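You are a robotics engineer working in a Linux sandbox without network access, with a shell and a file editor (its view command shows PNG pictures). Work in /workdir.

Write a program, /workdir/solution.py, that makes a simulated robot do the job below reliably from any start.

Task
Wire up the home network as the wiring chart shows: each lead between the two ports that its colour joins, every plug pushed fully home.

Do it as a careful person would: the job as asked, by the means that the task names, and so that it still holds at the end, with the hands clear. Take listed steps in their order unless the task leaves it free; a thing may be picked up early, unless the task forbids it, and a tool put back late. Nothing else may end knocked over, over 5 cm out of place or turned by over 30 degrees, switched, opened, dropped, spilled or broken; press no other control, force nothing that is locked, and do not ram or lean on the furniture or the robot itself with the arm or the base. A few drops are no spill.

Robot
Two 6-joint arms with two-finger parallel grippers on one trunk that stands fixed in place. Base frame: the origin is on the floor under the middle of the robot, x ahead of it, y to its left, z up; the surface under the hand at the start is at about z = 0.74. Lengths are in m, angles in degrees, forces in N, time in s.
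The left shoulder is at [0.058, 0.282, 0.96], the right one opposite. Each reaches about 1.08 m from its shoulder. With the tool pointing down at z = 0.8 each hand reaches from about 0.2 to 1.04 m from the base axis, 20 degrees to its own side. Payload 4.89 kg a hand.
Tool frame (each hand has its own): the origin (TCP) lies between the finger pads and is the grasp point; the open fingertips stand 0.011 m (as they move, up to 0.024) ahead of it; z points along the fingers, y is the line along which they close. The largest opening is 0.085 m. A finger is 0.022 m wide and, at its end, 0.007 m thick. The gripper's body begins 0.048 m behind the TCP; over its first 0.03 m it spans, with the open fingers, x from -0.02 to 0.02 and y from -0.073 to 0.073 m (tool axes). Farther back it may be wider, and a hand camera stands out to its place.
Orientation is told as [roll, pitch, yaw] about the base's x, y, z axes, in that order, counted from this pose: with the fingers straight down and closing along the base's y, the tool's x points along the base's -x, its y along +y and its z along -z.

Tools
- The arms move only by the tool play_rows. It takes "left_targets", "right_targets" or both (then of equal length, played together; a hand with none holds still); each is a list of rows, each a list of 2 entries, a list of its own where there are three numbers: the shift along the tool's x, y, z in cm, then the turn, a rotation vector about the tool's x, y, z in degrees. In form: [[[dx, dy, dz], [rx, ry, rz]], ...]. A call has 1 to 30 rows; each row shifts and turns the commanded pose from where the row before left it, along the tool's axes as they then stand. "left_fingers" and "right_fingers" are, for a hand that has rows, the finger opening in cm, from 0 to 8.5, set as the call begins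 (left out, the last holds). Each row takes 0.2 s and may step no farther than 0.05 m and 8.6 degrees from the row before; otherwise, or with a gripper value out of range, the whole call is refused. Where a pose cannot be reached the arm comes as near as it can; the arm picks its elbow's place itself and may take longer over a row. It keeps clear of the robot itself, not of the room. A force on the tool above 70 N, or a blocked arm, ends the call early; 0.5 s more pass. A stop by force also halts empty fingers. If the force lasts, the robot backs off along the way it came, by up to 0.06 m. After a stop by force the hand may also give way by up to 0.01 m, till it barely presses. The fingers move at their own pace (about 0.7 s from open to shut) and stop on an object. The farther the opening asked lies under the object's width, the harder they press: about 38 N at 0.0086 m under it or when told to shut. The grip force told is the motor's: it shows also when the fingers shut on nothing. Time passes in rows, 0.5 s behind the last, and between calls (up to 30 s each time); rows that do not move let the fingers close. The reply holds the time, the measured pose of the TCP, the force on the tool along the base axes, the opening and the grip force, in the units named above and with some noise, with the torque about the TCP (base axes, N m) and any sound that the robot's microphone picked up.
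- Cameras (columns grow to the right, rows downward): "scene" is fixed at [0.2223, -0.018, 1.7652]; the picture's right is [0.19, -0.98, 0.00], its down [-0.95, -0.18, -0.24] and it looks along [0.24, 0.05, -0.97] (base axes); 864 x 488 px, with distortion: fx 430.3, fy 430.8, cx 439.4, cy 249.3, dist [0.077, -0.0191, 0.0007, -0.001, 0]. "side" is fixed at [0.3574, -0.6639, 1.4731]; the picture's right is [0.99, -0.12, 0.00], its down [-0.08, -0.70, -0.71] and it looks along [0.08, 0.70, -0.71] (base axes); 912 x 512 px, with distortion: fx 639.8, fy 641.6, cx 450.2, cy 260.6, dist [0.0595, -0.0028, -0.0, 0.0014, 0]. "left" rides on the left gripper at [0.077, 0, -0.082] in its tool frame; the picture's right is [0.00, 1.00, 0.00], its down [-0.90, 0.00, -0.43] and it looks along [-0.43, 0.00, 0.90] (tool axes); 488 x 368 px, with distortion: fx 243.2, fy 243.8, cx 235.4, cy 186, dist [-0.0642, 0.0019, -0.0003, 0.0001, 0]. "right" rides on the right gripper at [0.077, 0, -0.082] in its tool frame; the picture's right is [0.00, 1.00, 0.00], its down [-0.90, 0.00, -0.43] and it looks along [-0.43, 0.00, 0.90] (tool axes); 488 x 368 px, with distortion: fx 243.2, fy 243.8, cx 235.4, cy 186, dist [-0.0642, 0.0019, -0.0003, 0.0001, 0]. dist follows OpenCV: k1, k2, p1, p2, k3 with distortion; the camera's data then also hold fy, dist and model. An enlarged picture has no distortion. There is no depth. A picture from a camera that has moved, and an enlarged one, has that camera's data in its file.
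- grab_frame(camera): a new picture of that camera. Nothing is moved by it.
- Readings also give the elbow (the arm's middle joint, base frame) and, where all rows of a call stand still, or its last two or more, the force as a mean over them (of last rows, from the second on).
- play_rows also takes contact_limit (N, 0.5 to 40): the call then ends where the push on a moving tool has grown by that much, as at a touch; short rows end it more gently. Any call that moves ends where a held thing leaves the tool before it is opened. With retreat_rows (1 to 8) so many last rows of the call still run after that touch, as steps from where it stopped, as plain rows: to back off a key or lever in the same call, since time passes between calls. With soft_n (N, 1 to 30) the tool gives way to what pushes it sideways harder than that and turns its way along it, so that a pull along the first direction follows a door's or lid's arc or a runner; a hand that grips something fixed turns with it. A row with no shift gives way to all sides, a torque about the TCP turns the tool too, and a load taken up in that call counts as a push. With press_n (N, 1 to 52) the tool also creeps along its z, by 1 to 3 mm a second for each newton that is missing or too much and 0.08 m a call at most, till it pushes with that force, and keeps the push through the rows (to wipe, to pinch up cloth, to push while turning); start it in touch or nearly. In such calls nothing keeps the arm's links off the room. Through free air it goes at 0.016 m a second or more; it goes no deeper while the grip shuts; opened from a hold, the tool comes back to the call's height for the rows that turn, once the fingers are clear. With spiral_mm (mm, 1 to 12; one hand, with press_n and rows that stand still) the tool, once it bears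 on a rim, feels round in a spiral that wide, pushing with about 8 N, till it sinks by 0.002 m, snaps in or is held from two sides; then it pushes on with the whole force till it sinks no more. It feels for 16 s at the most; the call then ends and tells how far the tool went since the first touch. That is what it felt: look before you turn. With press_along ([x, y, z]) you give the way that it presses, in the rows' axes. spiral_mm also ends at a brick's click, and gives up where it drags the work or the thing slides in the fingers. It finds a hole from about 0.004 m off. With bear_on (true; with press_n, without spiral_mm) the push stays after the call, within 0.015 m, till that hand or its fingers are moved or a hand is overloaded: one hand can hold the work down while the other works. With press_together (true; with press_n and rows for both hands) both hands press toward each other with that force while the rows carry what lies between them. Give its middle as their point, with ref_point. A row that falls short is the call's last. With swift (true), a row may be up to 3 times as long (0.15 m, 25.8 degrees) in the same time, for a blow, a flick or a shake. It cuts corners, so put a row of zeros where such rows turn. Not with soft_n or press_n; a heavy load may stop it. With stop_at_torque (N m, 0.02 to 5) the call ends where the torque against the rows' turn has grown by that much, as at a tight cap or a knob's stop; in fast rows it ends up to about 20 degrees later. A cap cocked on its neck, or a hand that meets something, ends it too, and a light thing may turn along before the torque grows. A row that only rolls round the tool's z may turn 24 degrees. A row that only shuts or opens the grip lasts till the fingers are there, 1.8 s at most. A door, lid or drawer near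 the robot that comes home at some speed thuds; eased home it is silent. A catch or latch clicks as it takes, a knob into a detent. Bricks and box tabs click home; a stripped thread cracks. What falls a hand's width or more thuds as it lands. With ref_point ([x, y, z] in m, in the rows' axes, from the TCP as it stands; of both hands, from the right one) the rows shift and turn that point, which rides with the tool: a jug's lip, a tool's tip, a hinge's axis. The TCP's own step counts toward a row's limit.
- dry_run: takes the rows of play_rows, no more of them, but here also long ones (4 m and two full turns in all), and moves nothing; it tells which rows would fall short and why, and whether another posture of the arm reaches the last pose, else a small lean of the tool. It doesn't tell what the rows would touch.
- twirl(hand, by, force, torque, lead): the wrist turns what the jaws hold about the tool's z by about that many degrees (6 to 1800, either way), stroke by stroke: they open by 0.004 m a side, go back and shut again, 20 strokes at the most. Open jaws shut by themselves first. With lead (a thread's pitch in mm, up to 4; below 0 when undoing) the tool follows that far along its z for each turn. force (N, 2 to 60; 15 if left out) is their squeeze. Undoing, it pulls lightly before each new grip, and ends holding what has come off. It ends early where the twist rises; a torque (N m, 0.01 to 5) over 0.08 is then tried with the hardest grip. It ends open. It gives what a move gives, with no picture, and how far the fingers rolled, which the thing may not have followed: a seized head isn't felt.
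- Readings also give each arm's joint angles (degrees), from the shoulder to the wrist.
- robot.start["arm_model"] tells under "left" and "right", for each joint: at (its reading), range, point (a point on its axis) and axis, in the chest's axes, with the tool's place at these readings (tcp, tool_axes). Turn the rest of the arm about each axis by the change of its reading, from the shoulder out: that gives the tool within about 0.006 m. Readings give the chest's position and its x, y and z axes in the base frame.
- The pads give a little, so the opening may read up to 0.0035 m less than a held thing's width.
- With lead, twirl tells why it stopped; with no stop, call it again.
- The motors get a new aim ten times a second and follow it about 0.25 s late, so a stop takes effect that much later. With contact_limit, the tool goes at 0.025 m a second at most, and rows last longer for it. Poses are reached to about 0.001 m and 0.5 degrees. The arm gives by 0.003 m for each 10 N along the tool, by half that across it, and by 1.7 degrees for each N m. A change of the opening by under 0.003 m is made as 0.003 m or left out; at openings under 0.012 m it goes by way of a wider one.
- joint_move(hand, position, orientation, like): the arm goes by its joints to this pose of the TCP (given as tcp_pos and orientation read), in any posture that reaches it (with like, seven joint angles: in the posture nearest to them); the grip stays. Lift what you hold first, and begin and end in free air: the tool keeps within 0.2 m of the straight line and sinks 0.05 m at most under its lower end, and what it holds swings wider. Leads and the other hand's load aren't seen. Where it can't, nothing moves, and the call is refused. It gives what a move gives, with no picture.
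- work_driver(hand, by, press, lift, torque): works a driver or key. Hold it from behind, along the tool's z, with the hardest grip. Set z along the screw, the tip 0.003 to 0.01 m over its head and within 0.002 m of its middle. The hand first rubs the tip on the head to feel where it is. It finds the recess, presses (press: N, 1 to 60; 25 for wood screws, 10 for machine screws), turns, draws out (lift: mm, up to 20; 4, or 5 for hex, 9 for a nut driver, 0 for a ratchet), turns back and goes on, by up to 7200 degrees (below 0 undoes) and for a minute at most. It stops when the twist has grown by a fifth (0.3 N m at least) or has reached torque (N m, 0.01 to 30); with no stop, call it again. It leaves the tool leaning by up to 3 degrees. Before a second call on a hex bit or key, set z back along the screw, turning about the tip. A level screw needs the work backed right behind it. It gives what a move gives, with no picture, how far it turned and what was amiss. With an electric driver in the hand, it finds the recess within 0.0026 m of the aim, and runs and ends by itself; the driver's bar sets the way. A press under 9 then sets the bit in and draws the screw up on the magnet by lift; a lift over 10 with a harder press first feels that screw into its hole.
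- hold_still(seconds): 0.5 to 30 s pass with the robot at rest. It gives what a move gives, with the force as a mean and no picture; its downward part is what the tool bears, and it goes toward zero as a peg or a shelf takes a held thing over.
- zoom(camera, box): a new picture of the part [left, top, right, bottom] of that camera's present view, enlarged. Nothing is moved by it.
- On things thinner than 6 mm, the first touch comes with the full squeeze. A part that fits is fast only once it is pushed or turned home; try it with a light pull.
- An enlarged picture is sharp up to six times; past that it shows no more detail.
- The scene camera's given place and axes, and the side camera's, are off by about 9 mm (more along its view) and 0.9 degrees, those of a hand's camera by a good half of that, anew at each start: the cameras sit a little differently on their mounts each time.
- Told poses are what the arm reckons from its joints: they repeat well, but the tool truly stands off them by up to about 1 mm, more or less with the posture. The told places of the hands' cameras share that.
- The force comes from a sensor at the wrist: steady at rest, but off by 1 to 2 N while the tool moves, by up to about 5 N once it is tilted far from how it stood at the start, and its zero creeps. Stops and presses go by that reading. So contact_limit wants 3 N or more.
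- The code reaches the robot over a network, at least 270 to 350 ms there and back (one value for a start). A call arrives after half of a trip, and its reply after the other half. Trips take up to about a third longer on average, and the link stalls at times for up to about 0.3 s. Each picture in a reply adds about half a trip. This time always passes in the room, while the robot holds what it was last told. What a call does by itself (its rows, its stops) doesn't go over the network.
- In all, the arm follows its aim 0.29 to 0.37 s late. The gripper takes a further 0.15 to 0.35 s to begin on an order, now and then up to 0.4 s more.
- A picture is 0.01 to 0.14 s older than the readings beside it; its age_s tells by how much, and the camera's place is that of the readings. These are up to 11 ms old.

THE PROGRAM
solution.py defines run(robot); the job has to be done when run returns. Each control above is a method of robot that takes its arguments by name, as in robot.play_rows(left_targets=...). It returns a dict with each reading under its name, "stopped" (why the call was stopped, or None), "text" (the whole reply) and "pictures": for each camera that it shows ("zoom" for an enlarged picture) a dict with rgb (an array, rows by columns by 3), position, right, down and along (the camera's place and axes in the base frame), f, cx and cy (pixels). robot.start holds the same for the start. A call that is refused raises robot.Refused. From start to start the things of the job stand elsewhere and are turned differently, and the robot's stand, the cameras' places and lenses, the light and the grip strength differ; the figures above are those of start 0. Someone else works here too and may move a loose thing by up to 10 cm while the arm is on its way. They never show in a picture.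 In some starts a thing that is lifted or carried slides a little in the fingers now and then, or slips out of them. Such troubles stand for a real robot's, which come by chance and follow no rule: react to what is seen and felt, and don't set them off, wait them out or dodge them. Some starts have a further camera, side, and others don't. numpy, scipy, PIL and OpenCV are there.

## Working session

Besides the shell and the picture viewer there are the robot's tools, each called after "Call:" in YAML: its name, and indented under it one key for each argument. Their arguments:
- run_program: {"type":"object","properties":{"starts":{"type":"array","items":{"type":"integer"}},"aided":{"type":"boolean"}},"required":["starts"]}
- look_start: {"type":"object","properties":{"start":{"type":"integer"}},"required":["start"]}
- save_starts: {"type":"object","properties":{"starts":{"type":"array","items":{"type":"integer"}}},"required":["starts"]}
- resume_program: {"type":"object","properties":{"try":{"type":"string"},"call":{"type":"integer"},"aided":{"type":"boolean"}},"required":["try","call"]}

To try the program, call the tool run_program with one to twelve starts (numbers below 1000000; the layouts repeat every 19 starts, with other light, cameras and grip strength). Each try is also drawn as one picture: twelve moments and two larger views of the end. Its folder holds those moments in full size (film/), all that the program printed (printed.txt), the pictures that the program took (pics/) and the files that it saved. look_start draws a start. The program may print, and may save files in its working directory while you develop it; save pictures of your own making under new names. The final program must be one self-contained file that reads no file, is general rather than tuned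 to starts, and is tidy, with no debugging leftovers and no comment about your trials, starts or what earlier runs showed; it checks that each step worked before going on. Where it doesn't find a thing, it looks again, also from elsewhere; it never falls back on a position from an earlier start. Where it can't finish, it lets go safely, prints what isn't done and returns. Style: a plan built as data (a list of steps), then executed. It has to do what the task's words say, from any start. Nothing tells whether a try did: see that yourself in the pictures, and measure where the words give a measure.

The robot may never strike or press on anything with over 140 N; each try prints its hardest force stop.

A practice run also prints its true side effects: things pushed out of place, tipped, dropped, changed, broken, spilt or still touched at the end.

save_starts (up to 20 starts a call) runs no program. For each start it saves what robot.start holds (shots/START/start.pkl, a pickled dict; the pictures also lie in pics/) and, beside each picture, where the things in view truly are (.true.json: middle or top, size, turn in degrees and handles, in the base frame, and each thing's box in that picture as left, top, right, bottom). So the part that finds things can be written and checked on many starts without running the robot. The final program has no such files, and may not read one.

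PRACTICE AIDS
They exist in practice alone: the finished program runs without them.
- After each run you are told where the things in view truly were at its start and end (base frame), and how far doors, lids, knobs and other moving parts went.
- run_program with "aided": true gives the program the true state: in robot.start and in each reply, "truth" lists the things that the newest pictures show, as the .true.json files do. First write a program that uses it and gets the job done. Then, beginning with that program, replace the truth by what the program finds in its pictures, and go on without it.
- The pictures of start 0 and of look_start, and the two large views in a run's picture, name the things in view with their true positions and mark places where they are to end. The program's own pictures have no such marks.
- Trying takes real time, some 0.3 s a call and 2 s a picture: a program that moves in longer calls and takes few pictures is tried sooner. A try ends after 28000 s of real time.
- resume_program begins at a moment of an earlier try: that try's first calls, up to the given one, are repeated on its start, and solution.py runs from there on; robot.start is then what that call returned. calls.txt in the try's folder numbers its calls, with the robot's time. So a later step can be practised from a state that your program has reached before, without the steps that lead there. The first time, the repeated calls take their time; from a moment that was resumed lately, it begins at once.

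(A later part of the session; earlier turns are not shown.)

```bash
cd /workdir; cat src/50_hand.py
```

```text
# ---------------------------------------------------------------- handling one plug

CELL = 0.001
FINGER_REACH = 0.024
GRIP_BACK = 0.0145
GRIP_HEIGHT = 0.0188
THINNEST_PLUG = 0.007
THINNEST_CABLE = 0.0008
CABLE_OPENING = 0.013
CABLE_STEP = 0.005
TRAVEL_HEIGHT = 0.125
CLEAR_HEIGHT = 0.3
RACK_HEIGHT = 0.082
RACK_HALF_LENGTH = 0.315


@dataclass
class Grip:
    """Where a held plug's front end lies from the TCP (x ahead, z up), and how it is pitched."""
    plug: Plug
    offset: np.ndarray
    pitch: float

    def plug_in(self, hand):
        return replace(self.plug, pos=hand.pos + turned(hand.angles) @ self.offset,
                       angles=hand.angles + [self.plug.angles[0], self.pitch, 0.0])

    def tool_pose(self, front, yaw):
        """The tool pose in which the plug lies level with its front end at that point."""
        angles = np.array([0.0, -self.pitch, yaw])
        return front - turned(angles) @ self.offset, angles


def over(hand, pos, height=TRAVEL_HEIGHT):
    return np.array([pos[0], pos[1], hand.rack.origin[2] + height])


def gripper_points(pos, angles, opening):
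    """Points on the sides of the gripper and under its camera."""
    heights = np.arange(-FINGER_REACH, 0.0701, 0.004)
    wide = np.interp(heights, [-FINGER_REACH, -0.005, 0.027, 0.07], [opening / 2 + 0.007, opening / 2 + 0.017, opening / 2 + 0.033, 0.066])
    deep = np.interp(heights, [-FINGER_REACH, 0.027, 0.046, 0.047], [0.011, 0.015, 0.015, 0.02])
    points = [np.c_[x * deep, y * wide, heights] for x in (-1, 1) for y in np.linspace(-1, 1, 9)]
    points.append(np.array([[x, y, 0.062] for x in (-0.1, -0.055) for y in (-0.025, 0.025)]))
    return pos + np.concatenate(points) @ turned(angles).T


def off_table(hand, pos, angles, opening, gap):
    """The TCP's place, raised if need be so that the gripper keeps a gap to the table."""
    return pos + max(0.0, hand.rack.origin[2] + gap - gripper_points(pos, angles, opening)[:, 2].min()) * UP


def has_room(rack, seated, pos, angles, opening):
    """Whether the gripper can come down to this pose past the devices and the plugs in them."""
    x, y, z = rack.local(gripper_points(pos, angles, opening)).T
    hits = (x > -0.002) & (np.abs(y) < RACK_HALF_LENGTH) & (z < RACK_HEIGHT)
    for name in seated:
        half = np.where(x > -0.04, 0.011, 0.005)
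        hits |= (x > -0.06) & (np.abs(y - PORTS[name][0]) < half) & (z < PORT_HEIGHT + half)
    return not hits.any()


def grasp_pose(hand, plug):
    """The tool pose for gripping a plug, leaning back for one that points up, and the opening to come down with."""
    yaw = hand.yaw_for(plug.middle, plug.angles[2])
    angles = np.array([0.0, max(plug.angles[1], -25.0) if plug.angles[1] < -4.5 else 0.0, yaw])
    opening = plug.section[0] + 0.010 + 0.0005 * abs(wrapped(yaw - plug.angles[2]))
    pos = plug.world([-GRIP_BACK, 0.0, 0.0]) + turned(angles) @ [0.0, 0.0, GRIP_HEIGHT]
    return off_table(hand, pos, angles, opening, 0.0008), angles, opening


@dataclass
class View:
    """A level rectangle seen from above: its points, their colours, which were seen, and which leads they are like."""
    grid: np.ndarray
    rgb: np.ndarray
    seen: np.ndarray
    like: dict

    @property
    def cables(self):
        return np.maximum.reduce(list(self.like.values()))

    def pixels(self, points):
        """The rows and columns of points."""
        corner = self.grid[0, 0]
        return (points - corner) @ np.array([self.grid[1, 0] - corner, self.grid[0, 1] - corner]).T / CELL ** 2

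    def sample(self, image, points):
        return map_coordinates(image, np.moveaxis(self.pixels(points), -1, 0), order=1)


def top_view(shots, white, middle, yaw, extent):
    ahead, left = heading(yaw), heading(yaw + 90.0)
    shape = tuple(round(side / CELL) for side in extent)
    grid = plane_grid(middle + extent[0] / 2 * ahead + extent[1] / 2 * left, -CELL * ahead, -CELL * left, shape)
    rgb, seen = mosaic(shots, grid)
    if not seen.any():
        raise Setback("the camera did not get the place in view")
    rgb[~seen] = np.median(rgb[seen], axis=0)
    return View(grid, rgb, seen, likeness(rgb, white, CELL))


def strands_near(shot, white, plug):
    """The points (x, y in the plug's frame) at which cable other than its own end lies round a plug."""
    view = top_view([shot], white, plug.middle - 0.002 * UP, plug.angles[2], (0.13, 0.09))
    x, y, _ = np.moveaxis((view.grid - plug.pos) @ turned([0.0, 0.0, plug.angles[2]]), -1, 0)
    body = (x < 0.006) & (np.abs(y) < np.where(x > -BODY_LENGTH - 0.004, plug.section[0] / 2 + 0.0025, 0.0055))
    tip = (x > -0.002) & (x < TIPS[plug.kind][0] + 0.007) & (np.abs(y) < TIPS[plug.kind][1] / 2 + 0.003)
    light = tints(view.rgb, white)[0].astype(np.float32)
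    masks = {colour: values > 0.95 for colour, values in view.like.items()}
    masks["black"] &= ~body & ~tip & (light < np.median(light) - 0.6)
    thin, wide = (cv2.morphologyEx(light, cv2.MORPH_TOPHAT, np.ones((size, size))) for size in (7, 21))
    masks["white"] = ~tip & ((view.like["white"] > 0.15) & (thin > 0.14) | (view.like["white"] > 0.6) & (wide > 0.22))
    masks[plug.colour] &= ~body
    found = np.zeros(x.shape, bool)
    for mask in masks.values():
        mask = cv2.morphologyEx((view.seen & mask).astype(np.uint8), cv2.MORPH_OPEN, np.ones((2, 2)))
        _, labels, stats, _ = cv2.connectedComponentsWithStats(mask)
        found |= (mask > 0) & (np.hypot(stats[:, 2], stats[:, 3]) > 16)[labels]
    return np.c_[x[found], y[found]]


def colour_match(shot, white, plug):
    """How well a picture's colours bear out a plug's pose; much less so if they better suit it end for end."""
    like = top_view([shot], white, plug.middle, plug.angles[2], (2 * STENCIL_REACH + CELL,) * 2).like[plug.colour]
    forward, backward = (float(np.sum(like * stencil(plug.kind, plug.section[0], turn, CELL))) for turn in (0.0, 180.0))
    return forward - 2.0 * max(0.0, backward - forward)


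def fit_guess(hand, guess, shots):
    """The best fit of either kind of a lead's plugs round a guess, lying flat or on its side, low or propped up.

    Its score counts both its edges and its colours.
    """
    fits = []
    for height in (0.009, 0.026):
        sight = guess.middle - shots[-1].origin
        pos = guess.pos + sight * (hand.rack.origin[2] + height - guess.middle[2]) / sight[2]
        for roll in (0.0, 90.0):
            for kind in kinds_of(guess.colour):
                if not roll or kind != "barrel" and max(fit.score for fit in fits) < 0.85:
                    start = Plug(guess.colour, kind, pos, np.array([roll, 0.0, guess.angles[2]]))
                    fit = fit_plug(start, shots, hand.white, [0.004, 0.003, 0.004, 12.0, 12.0, 6.0])
                    fits.append(replace(fit, score=fit.score - 0.0005 * roll))
        if max(fit.score for fit in fits) > 0.6:
            break
    best = max(fits, key=lambda fit: fit.score)
    return replace(best, score=(best.score + colour_match(shots[-1], hand.white, best)) / 2)


def examine(hand, plug):
    """Look at a plug from nearby, from two sides, and give its exact kind and pose."""
    pos, (_, _, yaw), opening = grasp_pose(hand, plug)
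    aside = heading(yaw + 90.0)
    if aside @ heading(hand.rack.yaw) * (hand.rack.local(pos)[0] + 0.15) > 0.0:
        aside = -aside
    shots = []
    for spot in (over(hand, pos + 0.06 * aside, TRAVEL_HEIGHT + 0.02), over(hand, pos)):
        hand.travel(spot, [0.0, 0.0, yaw], fingers=opening, settle=1)
        shots.append(hand.look(plug.middle, 2.8))
    view = top_view(shots[1:], hand.white, plug.middle, yaw, (0.13, 0.13))
    near = view.seen & (np.linalg.norm(view.grid - plug.middle, axis=-1) < 0.02)
    best = replace(plug, score=0.0)
    for guess in match_plugs(plug.colour, view.like[plug.colour], view.grid, yaw, near)[:2] + [plug]:
        if best.score < 0.7:
            best = max(best, fit_guess(hand, guess, shots), key=lambda fit: fit.score)
    if best.score < 0.54 or any(np.linalg.norm(best.pos - hand.rack.port(name)) < 0.005 for name in CHART[plug.colour]):
        raise Setback("no loose plug where one seemed to lie")
    if abs(best.angles[1]) < 4.5 and best.middle[2] < over(hand, best.pos, best.section[1] / 2 + 0.0035)[2]:
        flat = replace(best, pos=over(hand, best.pos, best.section[1] / 2), angles=best.angles * [1.0, 0.0, 1.0])
        best = fit_plug(flat, shots[1:], hand.white, [0.002, 0.002, 0.00005, 3.0, 0.1, 2.0])
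    return replace(best, strands=strands_near(shots[1], hand.white, best))


def lower(hand, pos, angles):
    """Come down to a pose, the last part slowly; tell whether nothing was in the way."""
    hand.reckon()
    done = (hand.go(pos + 0.006 * UP, angles, step=0.005, contact_limit=4.0)
            and hand.go(pos, angles, step=0.0015, contact_limit=4.0))
    if not done:
        hand.shift(0.0005 * UP)
    return done


def rise(hand, fingers=None, height=TRAVEL_HEIGHT):
    """Lift the empty hand; if a loop of cable holds a finger, follow its pull till it slips off."""
    if fingers is not None:
        hand.grip(fingers)
    idle = hand.force
    for _ in range(6):
        goal = over(hand, hand.aim, height)
        if hand.aim[2] > goal[2] - 0.002 or hand.go(goal, step=0.015, contact_limit=6.0):
            return
        pull = hand.rack.origin - hand.pos if hand.stopped == "out of reach" else hand.force - idle
        hand.shift(0.04 * heading(bearing(pull)) - 0.01 * UP, step=0.01, contact_limit=8.0)
    raise Setback("a finger is caught in a lead")


def crowding(strands, opening):
    """How far to a plug's left each of these points lies that is where the fingers would close on it."""
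    x, y = strands.T
    return y[(x > -BODY_LENGTH - 0.004) & (x < -0.002) & (np.abs(y) < opening / 2 + 0.006)]


def pick(hand, plug, seated):
    """Grip a plug by the sides of its body, and draw it from under any cable on its tip."""
    pos, angles, opening = grasp_pose(hand, plug)
    hand.go(over(hand, pos), angles, fingers=opening)
    lower(hand, pos, angles)
    if hand.pos[2] > pos[2] + 0.0055:
        raise Setback("the fingers came down on something")
    seen = fit_plug(plug, [hand.look(plug.middle, 2.8)], hand.white, [0.006, 0.002, 0.0007, 4.0, 3.0, 5.0])
    if seen.score < 0.4:
        raise Setback("the plug has moved")
    pos = grasp_pose(hand, replace(seen, angles=np.r_[plug.angles[:2], seen.angles[2]]))[0]
    if np.linalg.norm(pos[:2] - hand.pos[:2]) > 0.002 and has_room(hand.rack, seated, pos, angles, opening):
        hand.go(np.r_[pos[:2], hand.aim[2]], step=0.003, contact_limit=6.0)
    width = hand.grip(0.0)
    if width < THINNEST_PLUG:
        raise Setback("the fingers shut on nothing")
    offset = turned(hand.angles).T @ (seen.pos - hand.pos) * [1.0, 0.0, 1.0]
    lies = [replace(seen, kind=kind, angles=np.array([roll, 0.0, 0.0])) for kind in kinds_of(plug.colour) for roll in (0.0, 90.0)]
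    grip = Grip(min(lies, key=lambda lie: abs(lie.section[0] - width)), offset, seen.angles[1] - hand.angles[1])
    x, y = plug.strands.T
    back = hand.aim - 0.022 * heading(angles[2]) + 0.002 * UP
    if np.any((x > -BODY_LENGTH / 2) & (x < TIPS[plug.kind][0]) & (np.abs(y) < 0.012)) and has_room(hand.rack, seated, back, angles, width):
        hand.go(back, step=0.004, contact_limit=4.0)
    return grip


def carry(hand, pos, angles):
    """Lift the held plug and take it over a pose, stopping if its lead catches."""
    for spot, turn in ((over(hand, hand.aim), hand.aim_angles), (over(hand, pos), angles)):
        arrived = hand.travel(spot, turn, step=0.02, contact_limit=6.0)
        if hand.width < THINNEST_PLUG:
            raise Setback("the plug slipped out")
        if not arrived:
            raise Setback("the lead is caught")


def slide(hand, plug, pos, angles, way):
    """Lay the shut fingertips on a plug at that pose, and slide it slowly by that way over the table."""
    hand.go(over(hand, pos), angles, fingers=0.0, settle=1)
    hand.reckon()
    if hand.go(pos + 0.008 * UP, step=0.005, contact_limit=4.0):
        hand.go(over(hand, pos, plug.section[1] + FINGER_REACH - 0.004), step=0.001, contact_limit=3.0)
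    if not hand.stopped or hand.pos[2] > pos[2] + 0.008:
        raise Setback("the fingertips did not meet the plug")
    hand.shift(-0.0013 * UP)
    hand.shift(way, step=0.0015, contact_limit=12.0)
    rise(hand)


def drag_pose(rack, plug):
    """The tool pose in which the shut fingertips lie on a plug near the devices."""
    x, y, z = rack.local(plug.middle)
    return rack.world([min(x + 0.003, -0.0175), y, z + plug.section[1] / 2 + FINGER_REACH]), np.array([0.0, 0.0, rack.yaw])


def drag_out(hand, plug, distance):
    """Slide a plug till it is that far from the devices."""
    rack = hand.rack
    depth = rack.local(plug.middle)[0]
    way = -heading(rack.yaw) * (distance + depth + 0.022)
    if depth > -0.013:
        way = -0.018 * heading(rack.yaw) - 0.035 * heading(plug.angles[2])
    slide(hand, plug, *drag_pose(rack, plug), way)


def follow_cable(view, plug):
    """Points along a plug's cable, from its boot on, found by keeping the best of many smooth paths."""
    like = cv2.GaussianBlur(np.maximum(view.like[plug.colour], 0.4 * view.cables), (0, 0), 0.001 / CELL)
    bends = np.arange(-30.0, 31.0, 6.0)
    paths = plug.world([[-BODY_LENGTH - BOOT_LENGTH, aside, 0.0] for aside in (-0.002, 0.0, 0.002)])[:, None]
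    yaws, merits = np.full(3, plug.angles[2] + 180.0), np.zeros(3)
    for _ in range(56):
        ways = (yaws[:, None] + bends).ravel()
        ends = np.repeat(paths[:, -1], len(bends), axis=0) + CABLE_STEP * heading(ways)
        gains = (merits[:, None] - (bends / 36.0) ** 2).ravel() + view.sample(like, ends)
        order = np.argsort(-gains)
        distinct = np.unique(np.round(np.c_[ends[order] / 0.0015, ways[order] / 12.0]), axis=0, return_index=True)[1]
        kept = order[np.sort(distinct)[:300]]
        paths, yaws, merits = np.concatenate([paths[kept // len(bends)], ends[kept, None]], axis=1), ways[kept], gains[kept]
    return paths[0]


@dataclass
class Hold:
    """A place at which to grip a plug's cable: the tool's pose, the yaw away from the plug, and how far off that is."""
    pos: np.ndarray
    angles: np.ndarray
    away: float
    length: float


def cable_holds(hand, view, plug, path, seated):
    """The places at which a hand can grip a plug's cable; those near the plug and clear of other cable first."""
    under_fingers = [[x, side * y, 0.0] for x in np.linspace(-0.014, 0.014, 15) for y in (0.006, 0.008, 0.01, 0.012, 0.014) for side in (-1, 1)]
    cables, holds = view.cables, []
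    for index in range(3, len(path) - 2):
        away = bearing(path[index + 2] - path[index - 2])
        facing = hand.arm_heading(path[index])
        hold = Hold(over(hand, path[index], FINGER_REACH + 0.0008), np.array([0.0, 0.0, facing + wrapped(2.0 * (away - facing)) / 2.0]),
                    away, BODY_LENGTH / 2 + BOOT_LENGTH + index * CABLE_STEP)
        own = view.sample(view.like[plug.colour], path[index - 2:index + 3]).mean()
        crowding = view.sample(cables, path[index] + under_fingers @ turned(hold.angles).T).mean()
        if own > 0.5 and hand.slack(hold.pos, hold.angles) > 0.015 and has_room(hand.rack, seated, hold.pos, hold.angles, CABLE_OPENING):
            holds.append((2.0 * crowding + 0.1 * (1.0 - own) + 0.6 * abs(hold.length - 0.05), index, hold))
    return [hold for _, _, hold in sorted(holds)]


def tug(hand, colour, hold, pos, angles):
    """Grip a plug's cable, and draw the plug after the hand to that pose."""
    hand.travel(over(hand, hold.pos), hold.angles, fingers=CABLE_OPENING, settle=1)
    ground = over(hand, hold.pos, 0.004)
    view = top_view([hand.look(ground, 2.8)], hand.white, ground, hold.angles[2], (0.09, 0.09))
    offsets = np.linspace(-0.008, 0.008, 17)
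    across, along = (np.outer(offsets, heading(hold.angles[2] + turn)) for turn in (90.0, 0.0))
    ridge = view.sample(cv2.GaussianBlur(view.like[colour], (0, 0), 0.0015 / CELL), ground + across[:, None] + along).mean(axis=1)
    if ridge.max() < 0.4:
        raise Setback("the cable is not where it seemed to lie")
    spot = hold.pos + across[np.argmax(ridge - 20.0 * np.abs(offsets))]
    hand.go(over(hand, spot))
    lower(hand, spot, hold.angles)
    if hand.pos[2] > spot[2] + 0.006:
        raise Setback("the fingers came down on something")
    if hand.grip(0.0) < THINNEST_CABLE:
        raise Setback("the fingers shut on nothing")
    if hand.go(np.r_[hand.aim[:2], pos[2]] + 0.025 * heading(hold.away), step=0.005, contact_limit=5.0):
        hand.go(pos, angles, step=0.01, contact_limit=5.0)
    rise(hand, CABLE_OPENING + 0.005)


def put_down(hand, grip, place, roll):
    """Lay the held plug on the table at a place, rolled by so much."""
    angles = np.array([roll, -np.clip(grip.pitch, -10.0, 25.0), hand.yaw_for(place.pos, place.angles[2])])
    pos = over(hand, place.pos, grip.plug.section[1] / 2 + 0.001) - turned(angles) @ grip.offset
    pos = off_table(hand, pos, angles, hand.width + 0.012, 0.002)
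    carry(hand, pos, angles)
    lower(hand, pos, angles)
    rise(hand, hand.width + 0.012)


def measure_grip(hand, grip):
    """Look at the held plug; give the grip as it is now, or None, and the picture."""
    known = grip.plug_in(hand)
    shot = hand.look(known.world([-0.005, 0.0, 0.0]), 2.5)
    for leeway in ([0.003, 0.0018, 0.0008, 1.0, 3.0, 1.0], [0.006, 0.001, 0.003, 1.0, 12.0, 1.0]):
        seen = fit_plug(known, [shot], hand.white, leeway)
        if seen.score > 0.3:
            held = replace(grip.plug, score=seen.score)
            return Grip(held, turned(hand.angles).T @ (seen.pos - hand.pos), seen.angles[1] - hand.angles[1]), shot
    return None, shot


def recentre(hand, grip):
    """Mend the calibration by how far a held plug seemed to lie off the middle of the fingers."""
    if grip.plug.score > 0.5:
        error = 0.7 * grip.offset[1]
        hand.mount = hand.mount - error * np.eye(6)[0]
        hand.rack = replace(hand.rack, origin=hand.rack.world([0.0, -0.7 * error, 0.0]))


def snapped_in(hand):
    return "snap" in hand.heard or "click" in hand.heard


def push_home(hand, grip, port):
    """Push the held plug into a port till it goes no farther; tell whether it snapped in."""
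    inward, tip = heading(hand.rack.yaw), TIPS[grip.plug.kind][0]
    idle, snapped, push = hand.force @ inward, False, 0.0
    gap = (port - grip.plug_in(hand).pos) @ inward
    for _ in range(14):
        before, stroke = gap, 0.002 if push > 35.0 else 0.004
        hand.shift(stroke * inward, step=0.001)
        push, gap = idle - hand.force @ inward, (port - grip.plug_in(hand).pos) @ inward
        snapped = snapped or snapped_in(hand)
        on_face = push > 10.0 and gap > tip - 0.003 and before - gap < 0.15 * stroke
        if hand.stopped or on_face or push > (25.0 if snapped else 56.0) or gap < -0.006:
            break
    hand.go(hand.pos, hand.aim_angles)
    return snapped


def feel_for_port(hand):
    """Feel round with the held plug's tip on the device till it finds the hole; tell whether it snapped in."""
    hand.play([STILL] * 2, press_n=12.0, spiral_mm=5.0, press_along=(hand.axes.T @ heading(hand.rack.yaw)).tolist())
    hand.rest()
    return snapped_in(hand)


def insert(hand, grip, name):
    """Bring the held plug before a port, line it up by sight and push it home; tell whether that worked."""
    rack = hand.rack
    port, inward, tip = rack.port(name), heading(rack.yaw), TIPS[grip.plug.kind][0]
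    carry(hand, *grip.tool_pose(port - (tip + 0.013) * inward, rack.yaw))
    for up in (0.0005, 0.002, -0.002):
        if not hand.go(*grip.tool_pose(port - (tip + 0.013) * inward, rack.yaw), step=0.005, settle=1, contact_limit=6.0):
            if (port - grip.plug_in(hand).pos) @ inward > tip - 0.002:
                return False
            break
        grip, shot = measure_grip(hand, grip)
        if grip is None or not -8.0 < grip.pitch < 28.0 or grip.offset[0] < 0.011:
            return False
        aim = locate_port(shot, rack, name, port, 0.0045)
        if aim is None:
            aim, grip = port, replace(grip, offset=grip.offset * [1.0, 0.0, 1.0])
        aim = aim + up * UP
        hand.reckon()
        if not hand.go(*grip.tool_pose(aim - (tip + 0.006) * inward, rack.yaw), step=0.004, contact_limit=5.0):
            continue
        for gap in (0.003, 0.001):
            hand.trim(*grip.tool_pose(aim - (tip + gap) * inward, rack.yaw), 0.002 * inward)
        home = push_home(hand, grip, port)
        if not home and (port - grip.plug_in(hand).pos) @ inward > tip - 0.003:
            home = feel_for_port(hand) | push_home(hand, grip, port)
        if hand.width < THINNEST_PLUG:
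            raise Setback("the plug slipped out")
        seen = None if home else measure_grip(hand, grip)[0]
        if home or (seen is not None and (port - seen.plug_in(hand).pos) @ inward < 0.002):
            break
        grip = seen or grip
    else:
        hand.shift(-0.025 * inward, step=0.005, contact_limit=25.0)
        return False
    rise(hand, hand.width + 0.012)
    recentre(hand, grip)
    return True


def press_again(hand, plug, name):
    """Grip a plug that stands in its port, and push it home."""
    pos, angles = plug.world([-GRIP_BACK - 0.002, 0.0, GRIP_HEIGHT]), np.array([0.0, 0.0, hand.rack.yaw])
    hand.go(over(hand, pos), angles, fingers=plug.section[0] + 0.01)
    if lower(hand, pos, angles) and hand.grip(0.0) > THINNEST_PLUG:
        push_home(hand, Grip(plug, turned(hand.angles).T @ (plug.pos - hand.pos), 0.0), hand.rack.port(name))
    rise(hand, plug.section[0] + 0.012)


def plug_in_port(hand, colour, name):
    """Look at a port from above, from up to three places; give the plug that is in it, or None."""
    rack = hand.rack
    home = Plug(colour, PORTS[name][1], rack.port(name) - 0.001 * heading(rack.yaw), np.array([0.0, 0.0, rack.yaw]))
    for aside in (0.0, 0.04, -0.04):
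        hand.travel(over(hand, home.world([-0.015, hand.sign * aside, 0.0]), TRAVEL_HEIGHT + 0.02), home.angles, fingers=0.03, settle=1)
        fit = fit_plug(home, [hand.look(home.middle, 4.0)], hand.white, [0.004, 0.001, 0.0002, 1.0, 1.5, 2.0])
        if fit.score > 0.45:
            return fit
    return None
```

```bash
cd /workdir; cat src/10_head.py src/20_robot.py
```

```text
"""Wire up the home network: five leads, ten plugs, as the wiring chart shows.

The hands find the row of devices, calibrate their cameras on its ports, and then work
through a plan of one step per port: find the plug, pick it up, push it home, check it.
Lengths are in m, angles in degrees and forces in N.
"""
import math
from contextlib import suppress
from dataclasses import dataclass, field, replace
from itertools import combinations, permutations

import cv2
import numpy as np
from scipy.ndimage import map_coordinates
from scipy.optimize import least_squares
from scipy.spatial.transform import Rotation

# ---------------------------------------------------------------- the job and its parts

CHART = {
    "black": ("battery 12 V", "modem POWER"),
    "red": ("battery 9 V", "router POWER"),
    "white": ("battery USB", "drive POWER"),
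    "blue": ("modem LAN", "router WAN"),
    "yellow": ("router LAN 1", "drive LAN"),
}

# Each device: its left and right end along the row, its height and depth, its grey value.
DEVICES = {
    "modem": (0.2985, 0.191, 0.071, 0.076, 0.9),
    "battery": (0.169, 0.021, 0.077, 0.086, 0.12),
    "router": (0.0035, -0.184, 0.071, 0.086, 0.9),
    "drive": (-0.2015, -0.3005, 0.080, 0.076, 0.35),
}

# Each port: its place along the row and the kind of plug that it takes.
PORTS = {
    "modem POWER": (0.2674, "barrel"),
    "modem LAN": (0.2234, "lan"),
    "battery 12 V": (0.1403, "barrel"),
    "battery 9 V": (0.0953, "barrel"),
    "battery USB": (0.0501, "usb"),
    "router POWER": (-0.0246, "barrel"),
    "router WAN": (-0.0679, "lan"),
    "router LAN 1": (-0.1118, "lan"),
    "router LAN 2": (-0.1548, "lan"),
    "drive POWER": (-0.2296, "barrel"),
    "drive LAN": (-0.2718, "lan"),
}
PORT_HEIGHT = 0.046
PORT_MARKS = {"barrel": (0.0073, 0.0073), "lan": (0.0137, 0.0100), "usb": (0.0143, 0.0068)}
TABLE_Z = 0.74

# Each kind of plug: the length, width and height of its body and of its metal tip.
BODY_LENGTH = 0.0265
BODIES = {"barrel": (BODY_LENGTH, 0.012, 0.012), "lan": (BODY_LENGTH, 0.015, 0.013), "usb": (BODY_LENGTH, 0.017, 0.010)}
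TIPS = {"barrel": (0.010, 0.0055, 0.0055), "lan": (0.012, 0.0117, 0.008), "usb": (0.009, 0.012, 0.0045)}
ROUNDING = 0.003
BOOT_RADII = (0.0039, 0.0026)
BOOT_LENGTH = 0.010
LEAD_LENGTH = 0.47

# ---------------------------------------------------------------- arms and cameras

TOOL_DOWN = np.diag([-1.0, 1.0, -1.0])
CAMERA_AT = np.array([0.077, 0.0, -0.082])
CAMERA_TILT = 25.5
FINGERTIP_SLOPE = 0.17
CAMERA_AXES = Rotation.from_euler("y", -CAMERA_TILT, degrees=True).as_matrix() @ np.array(
    [[0.0, -1.0, 0.0], [1.0, 0.0, 0.0], [0.0, 0.0, 1.0]])
UP = np.array([0.0, 0.0, 1.0])
STILL = [[0.0, 0.0, 0.0], [0.0, 0.0, 0.0]]


class Setback(Exception):
    """An action did not work; the step may be tried again."""


def turned(angles):
    """The rotation matrix of [roll, pitch, yaw]."""
    return Rotation.from_euler("xyz", angles, degrees=True).as_matrix()


def heading(yaw):
    angle = np.radians(yaw)
    return np.stack([np.cos(angle), np.sin(angle), np.zeros_like(angle)], axis=-1)


def bearing(vector):
    return math.degrees(math.atan2(vector[1], vector[0]))


def wrapped(angle):
    return (angle + 180.0) % 360.0 - 180.0


@dataclass
class Shot:
    """A picture without distortion, and the camera that took it."""
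    rgb: np.ndarray
    origin: np.ndarray
    axes: np.ndarray
    focal: float
    centre: np.ndarray

    def remounted(self, mount):
        """The same picture with the camera shifted and turned on its mount."""
        return replace(self, origin=self.origin + self.axes @ mount[:3],
                       axes=self.axes @ Rotation.from_rotvec(mount[3:]).as_matrix())

    def without_fingers(self):
        """The part of the picture that lies above the fingertips."""
        return replace(self, rgb=self.rgb[:int(self.centre[1] + FINGERTIP_SLOPE * self.focal)])

    def project(self, points):
        local = (points - self.origin) @ self.axes
        return self.centre + self.focal * local[..., :2] / np.maximum(local[..., 2:], 1e-3)

    def holds(self, pixels, margin=1.0):
        size = np.array(self.rgb.shape[1::-1])
        return np.all((pixels > margin) & (pixels < size - 1 - margin), axis=-1)

    def sample(self, grid):
        """The colours at a grid of points, and which of them are in view."""
        pixels = self.project(grid).astype(np.float32)
        return cv2.remap(self.rgb, pixels, None, cv2.INTER_LINEAR, borderMode=cv2.BORDER_REPLICATE), self.holds(pixels)


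class Hand:
    """One arm: its readings, the pose that it was last told, and its camera."""

    def __init__(self, robot, side):
        self.robot, self.side = robot, side
        self.sign = 1.0 if side == "left" else -1.0
        self.base = np.array(robot.start["arm_model"][side]["point"][0][:2])
        self.shoulder_z = robot.start["chest position"][2]
        self.lens = robot.start["pictures"][side]
        self.mount, self.rack, self.white = np.zeros(6), None, np.ones(3)
        self.angles = np.zeros(3)
        self.read(robot.start)
        self.rest()

    def read(self, reply):
        self.pos = np.array(reply[self.side + "_tcp_pos"])
        self.angles = self.angles + wrapped(np.array(reply[self.side + "_orientation"]) - self.angles)
        self.force = np.array(reply[self.side + "_ft_force"])
        self.width = reply[self.side + "_gripper_width"]
        self.squeeze = reply[self.side + "_finger_force"]
        self.heard = str(reply.get("heard", ""))
        self.stopped = reply["stopped"]

    def rest(self):
        """Take the measured pose as the commanded one, as the robot does after a stop."""
        self.aim, self.aim_angles = self.pos.copy(), self.angles.copy()

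    def reckon(self):
        """Take the measured place as the commanded one, since long moves leave the two a little apart."""
        self.aim = self.pos.copy()

    @property
    def axes(self):
        return turned(self.angles) @ TOOL_DOWN

    def play(self, rows, fingers=None, **options):
        options[self.side + "_targets"] = rows
        if fingers is not None:
            options[self.side + "_fingers"] = 100.0 * fingers
        try:
            reply = self.robot.play_rows(**options)
        except self.robot.Refused as refusal:
            self.rest()
            raise Setback(f"a move was refused: {refusal}") from refusal
        self.angles = self.aim_angles.copy()
        self.read(reply)
        if self.stopped or "out of reach" in reply["text"]:
            self.stopped = self.stopped or "out of reach"
            self.rest()
        return not self.stopped

    def go(self, pos, angles=None, fingers=None, step=0.04, settle=0, **options):
        """Move in a straight line; tell whether the move ran to its end."""
        start = np.r_[self.aim, self.aim_angles]
        change = np.r_[pos, self.aim_angles if angles is None else angles] - start
        count = max(1, math.ceil(max(np.linalg.norm(change[:3]) / step, np.abs(change[3:]).sum() / 8.0) - 1e-6))
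        poses = start + np.outer(np.minimum(np.arange(count + settle + 1) / count, 1.0), change)
        frames = turned(poses[:, 3:]) @ TOOL_DOWN
        rows = [[(100.0 * frames[i].T @ (poses[i + 1, :3] - poses[i, :3])).tolist(),
                 Rotation.from_matrix(frames[i].T @ frames[i + 1]).as_rotvec(degrees=True).tolist()]
                for i in range(count + settle)]
        chunk = min(30, math.ceil(150.0 * count / max(abs(change[5]), 1.0)))
        for first in range(0, len(rows), chunk):
            last = min(first + chunk, len(rows))
            self.aim, self.aim_angles = poses[last, :3], poses[last, 3:]
            if not self.play(rows[first:last], fingers, **options):
                return False
        return True

    def travel(self, pos, angles, **options):
        """Move like go, but round the space that is too near to the shoulder."""
        middle, turn = (self.aim + pos) / 2, (self.aim_angles + angles) / 2
        outward = np.r_[middle[:2] - self.base, 0.0]
        if np.linalg.norm(outward) < 0.4 and self.slack(middle, turn) < 0.015:
            if not self.go(middle + 0.06 * outward / np.linalg.norm(outward), turn, **options):
                return False
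        return self.go(pos, angles, **options)

    def shift(self, by, **options):
        return self.go(self.aim + by, **options)

    def trim(self, pos, angles, lead):
        """Step on by lead towards a pose, taking out what the measured pose is off to the sides."""
        miss = pos - self.pos
        along = lead / np.linalg.norm(lead)
        lean = np.asarray(angles) - self.angles
        self.go(self.aim + miss - 0.3 * (miss - (miss @ along) * along), self.aim_angles + 0.5 * lean * (np.abs(lean) > 0.3), step=0.002)

    def grip(self, opening):
        self.play([STILL] * 4, opening)
        return self.width

    def arm_heading(self, wrist):
        offset = np.asarray(wrist)[:2] - self.base
        aside = math.asin(min(1.0, 0.134 / np.linalg.norm(offset)))
        return bearing(offset) + self.sign * math.degrees(aside)

    def slack(self, pos, angles):
        """How far the wrist is from its range's ends and the other shoulder; below 0 a pose is out of reach."""
        along = -turned(angles)[:, 2]
        wrist = pos - 0.242 * along
        facing = self.arm_heading(wrist)
        link = np.cross(along, heading(facing + 90.0))
        joint = wrist - 0.1 * link / np.linalg.norm(link)
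        span = math.hypot((joint[:2] - self.base) @ heading(facing)[:2], joint[2] - self.shoulder_z)
        apart = np.linalg.norm(wrist[:2] - self.base * [1.0, -1.0])
        return min(span - 0.17, 0.79 - span, 0.01 * (168.0 - abs(angles[2] - facing)), 0.25 * (apart - 0.21))

    def yaw_for(self, pos, yaw):
        """The tool's yaw that is nearest to this one within the wrist's range."""
        facing = self.arm_heading(pos)
        return facing + float(np.clip(wrapped(yaw - facing), -165.0, 165.0))

    def look(self, target, zoom):
        """An enlarged picture around a point."""
        lens = self.lens
        local = (self.axes @ CAMERA_AXES).T @ (target - self.pos - self.axes @ CAMERA_AT) - self.mount[:3]
        slope = local[:2] / local[2]
        middle = np.array([lens["cx"], lens["cy"]]) + lens["f"] * slope * (1.0 + lens["dist"][0] * min(slope @ slope, 1.5))
        size = np.array(lens["rgb"].shape[1::-1], float)
        half = size / (2.0 * zoom)
        middle = np.clip(middle, half, size - half)
        box = [int(round(value)) for value in (*(middle - half), *(middle + half))]
        picture = self.robot.zoom(camera=self.side, box=box)["pictures"]["zoom"]
        axes = Rotation.from_matrix(np.array([picture["right"], picture["down"], picture["along"]]).T).as_matrix()
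        shot = Shot(picture["rgb"].astype(np.float32), np.array(picture["position"]), axes,
                    picture["f"], np.array([picture["cx"], picture["cy"]]))
        return shot.remounted(self.mount)


def view_pose(target, distance, tilt, yaw, pitch=None):
    """The tool pose from which the camera sees a point, tilted from the vertical by so much."""
    angles = np.array([0.0, CAMERA_TILT - tilt if pitch is None else pitch, yaw])
    sight = math.sin(math.radians(tilt)) * heading(yaw) - math.cos(math.radians(tilt)) * UP
    return target - distance * sight - turned(angles) @ TOOL_DOWN @ CAMERA_AT, angles
```

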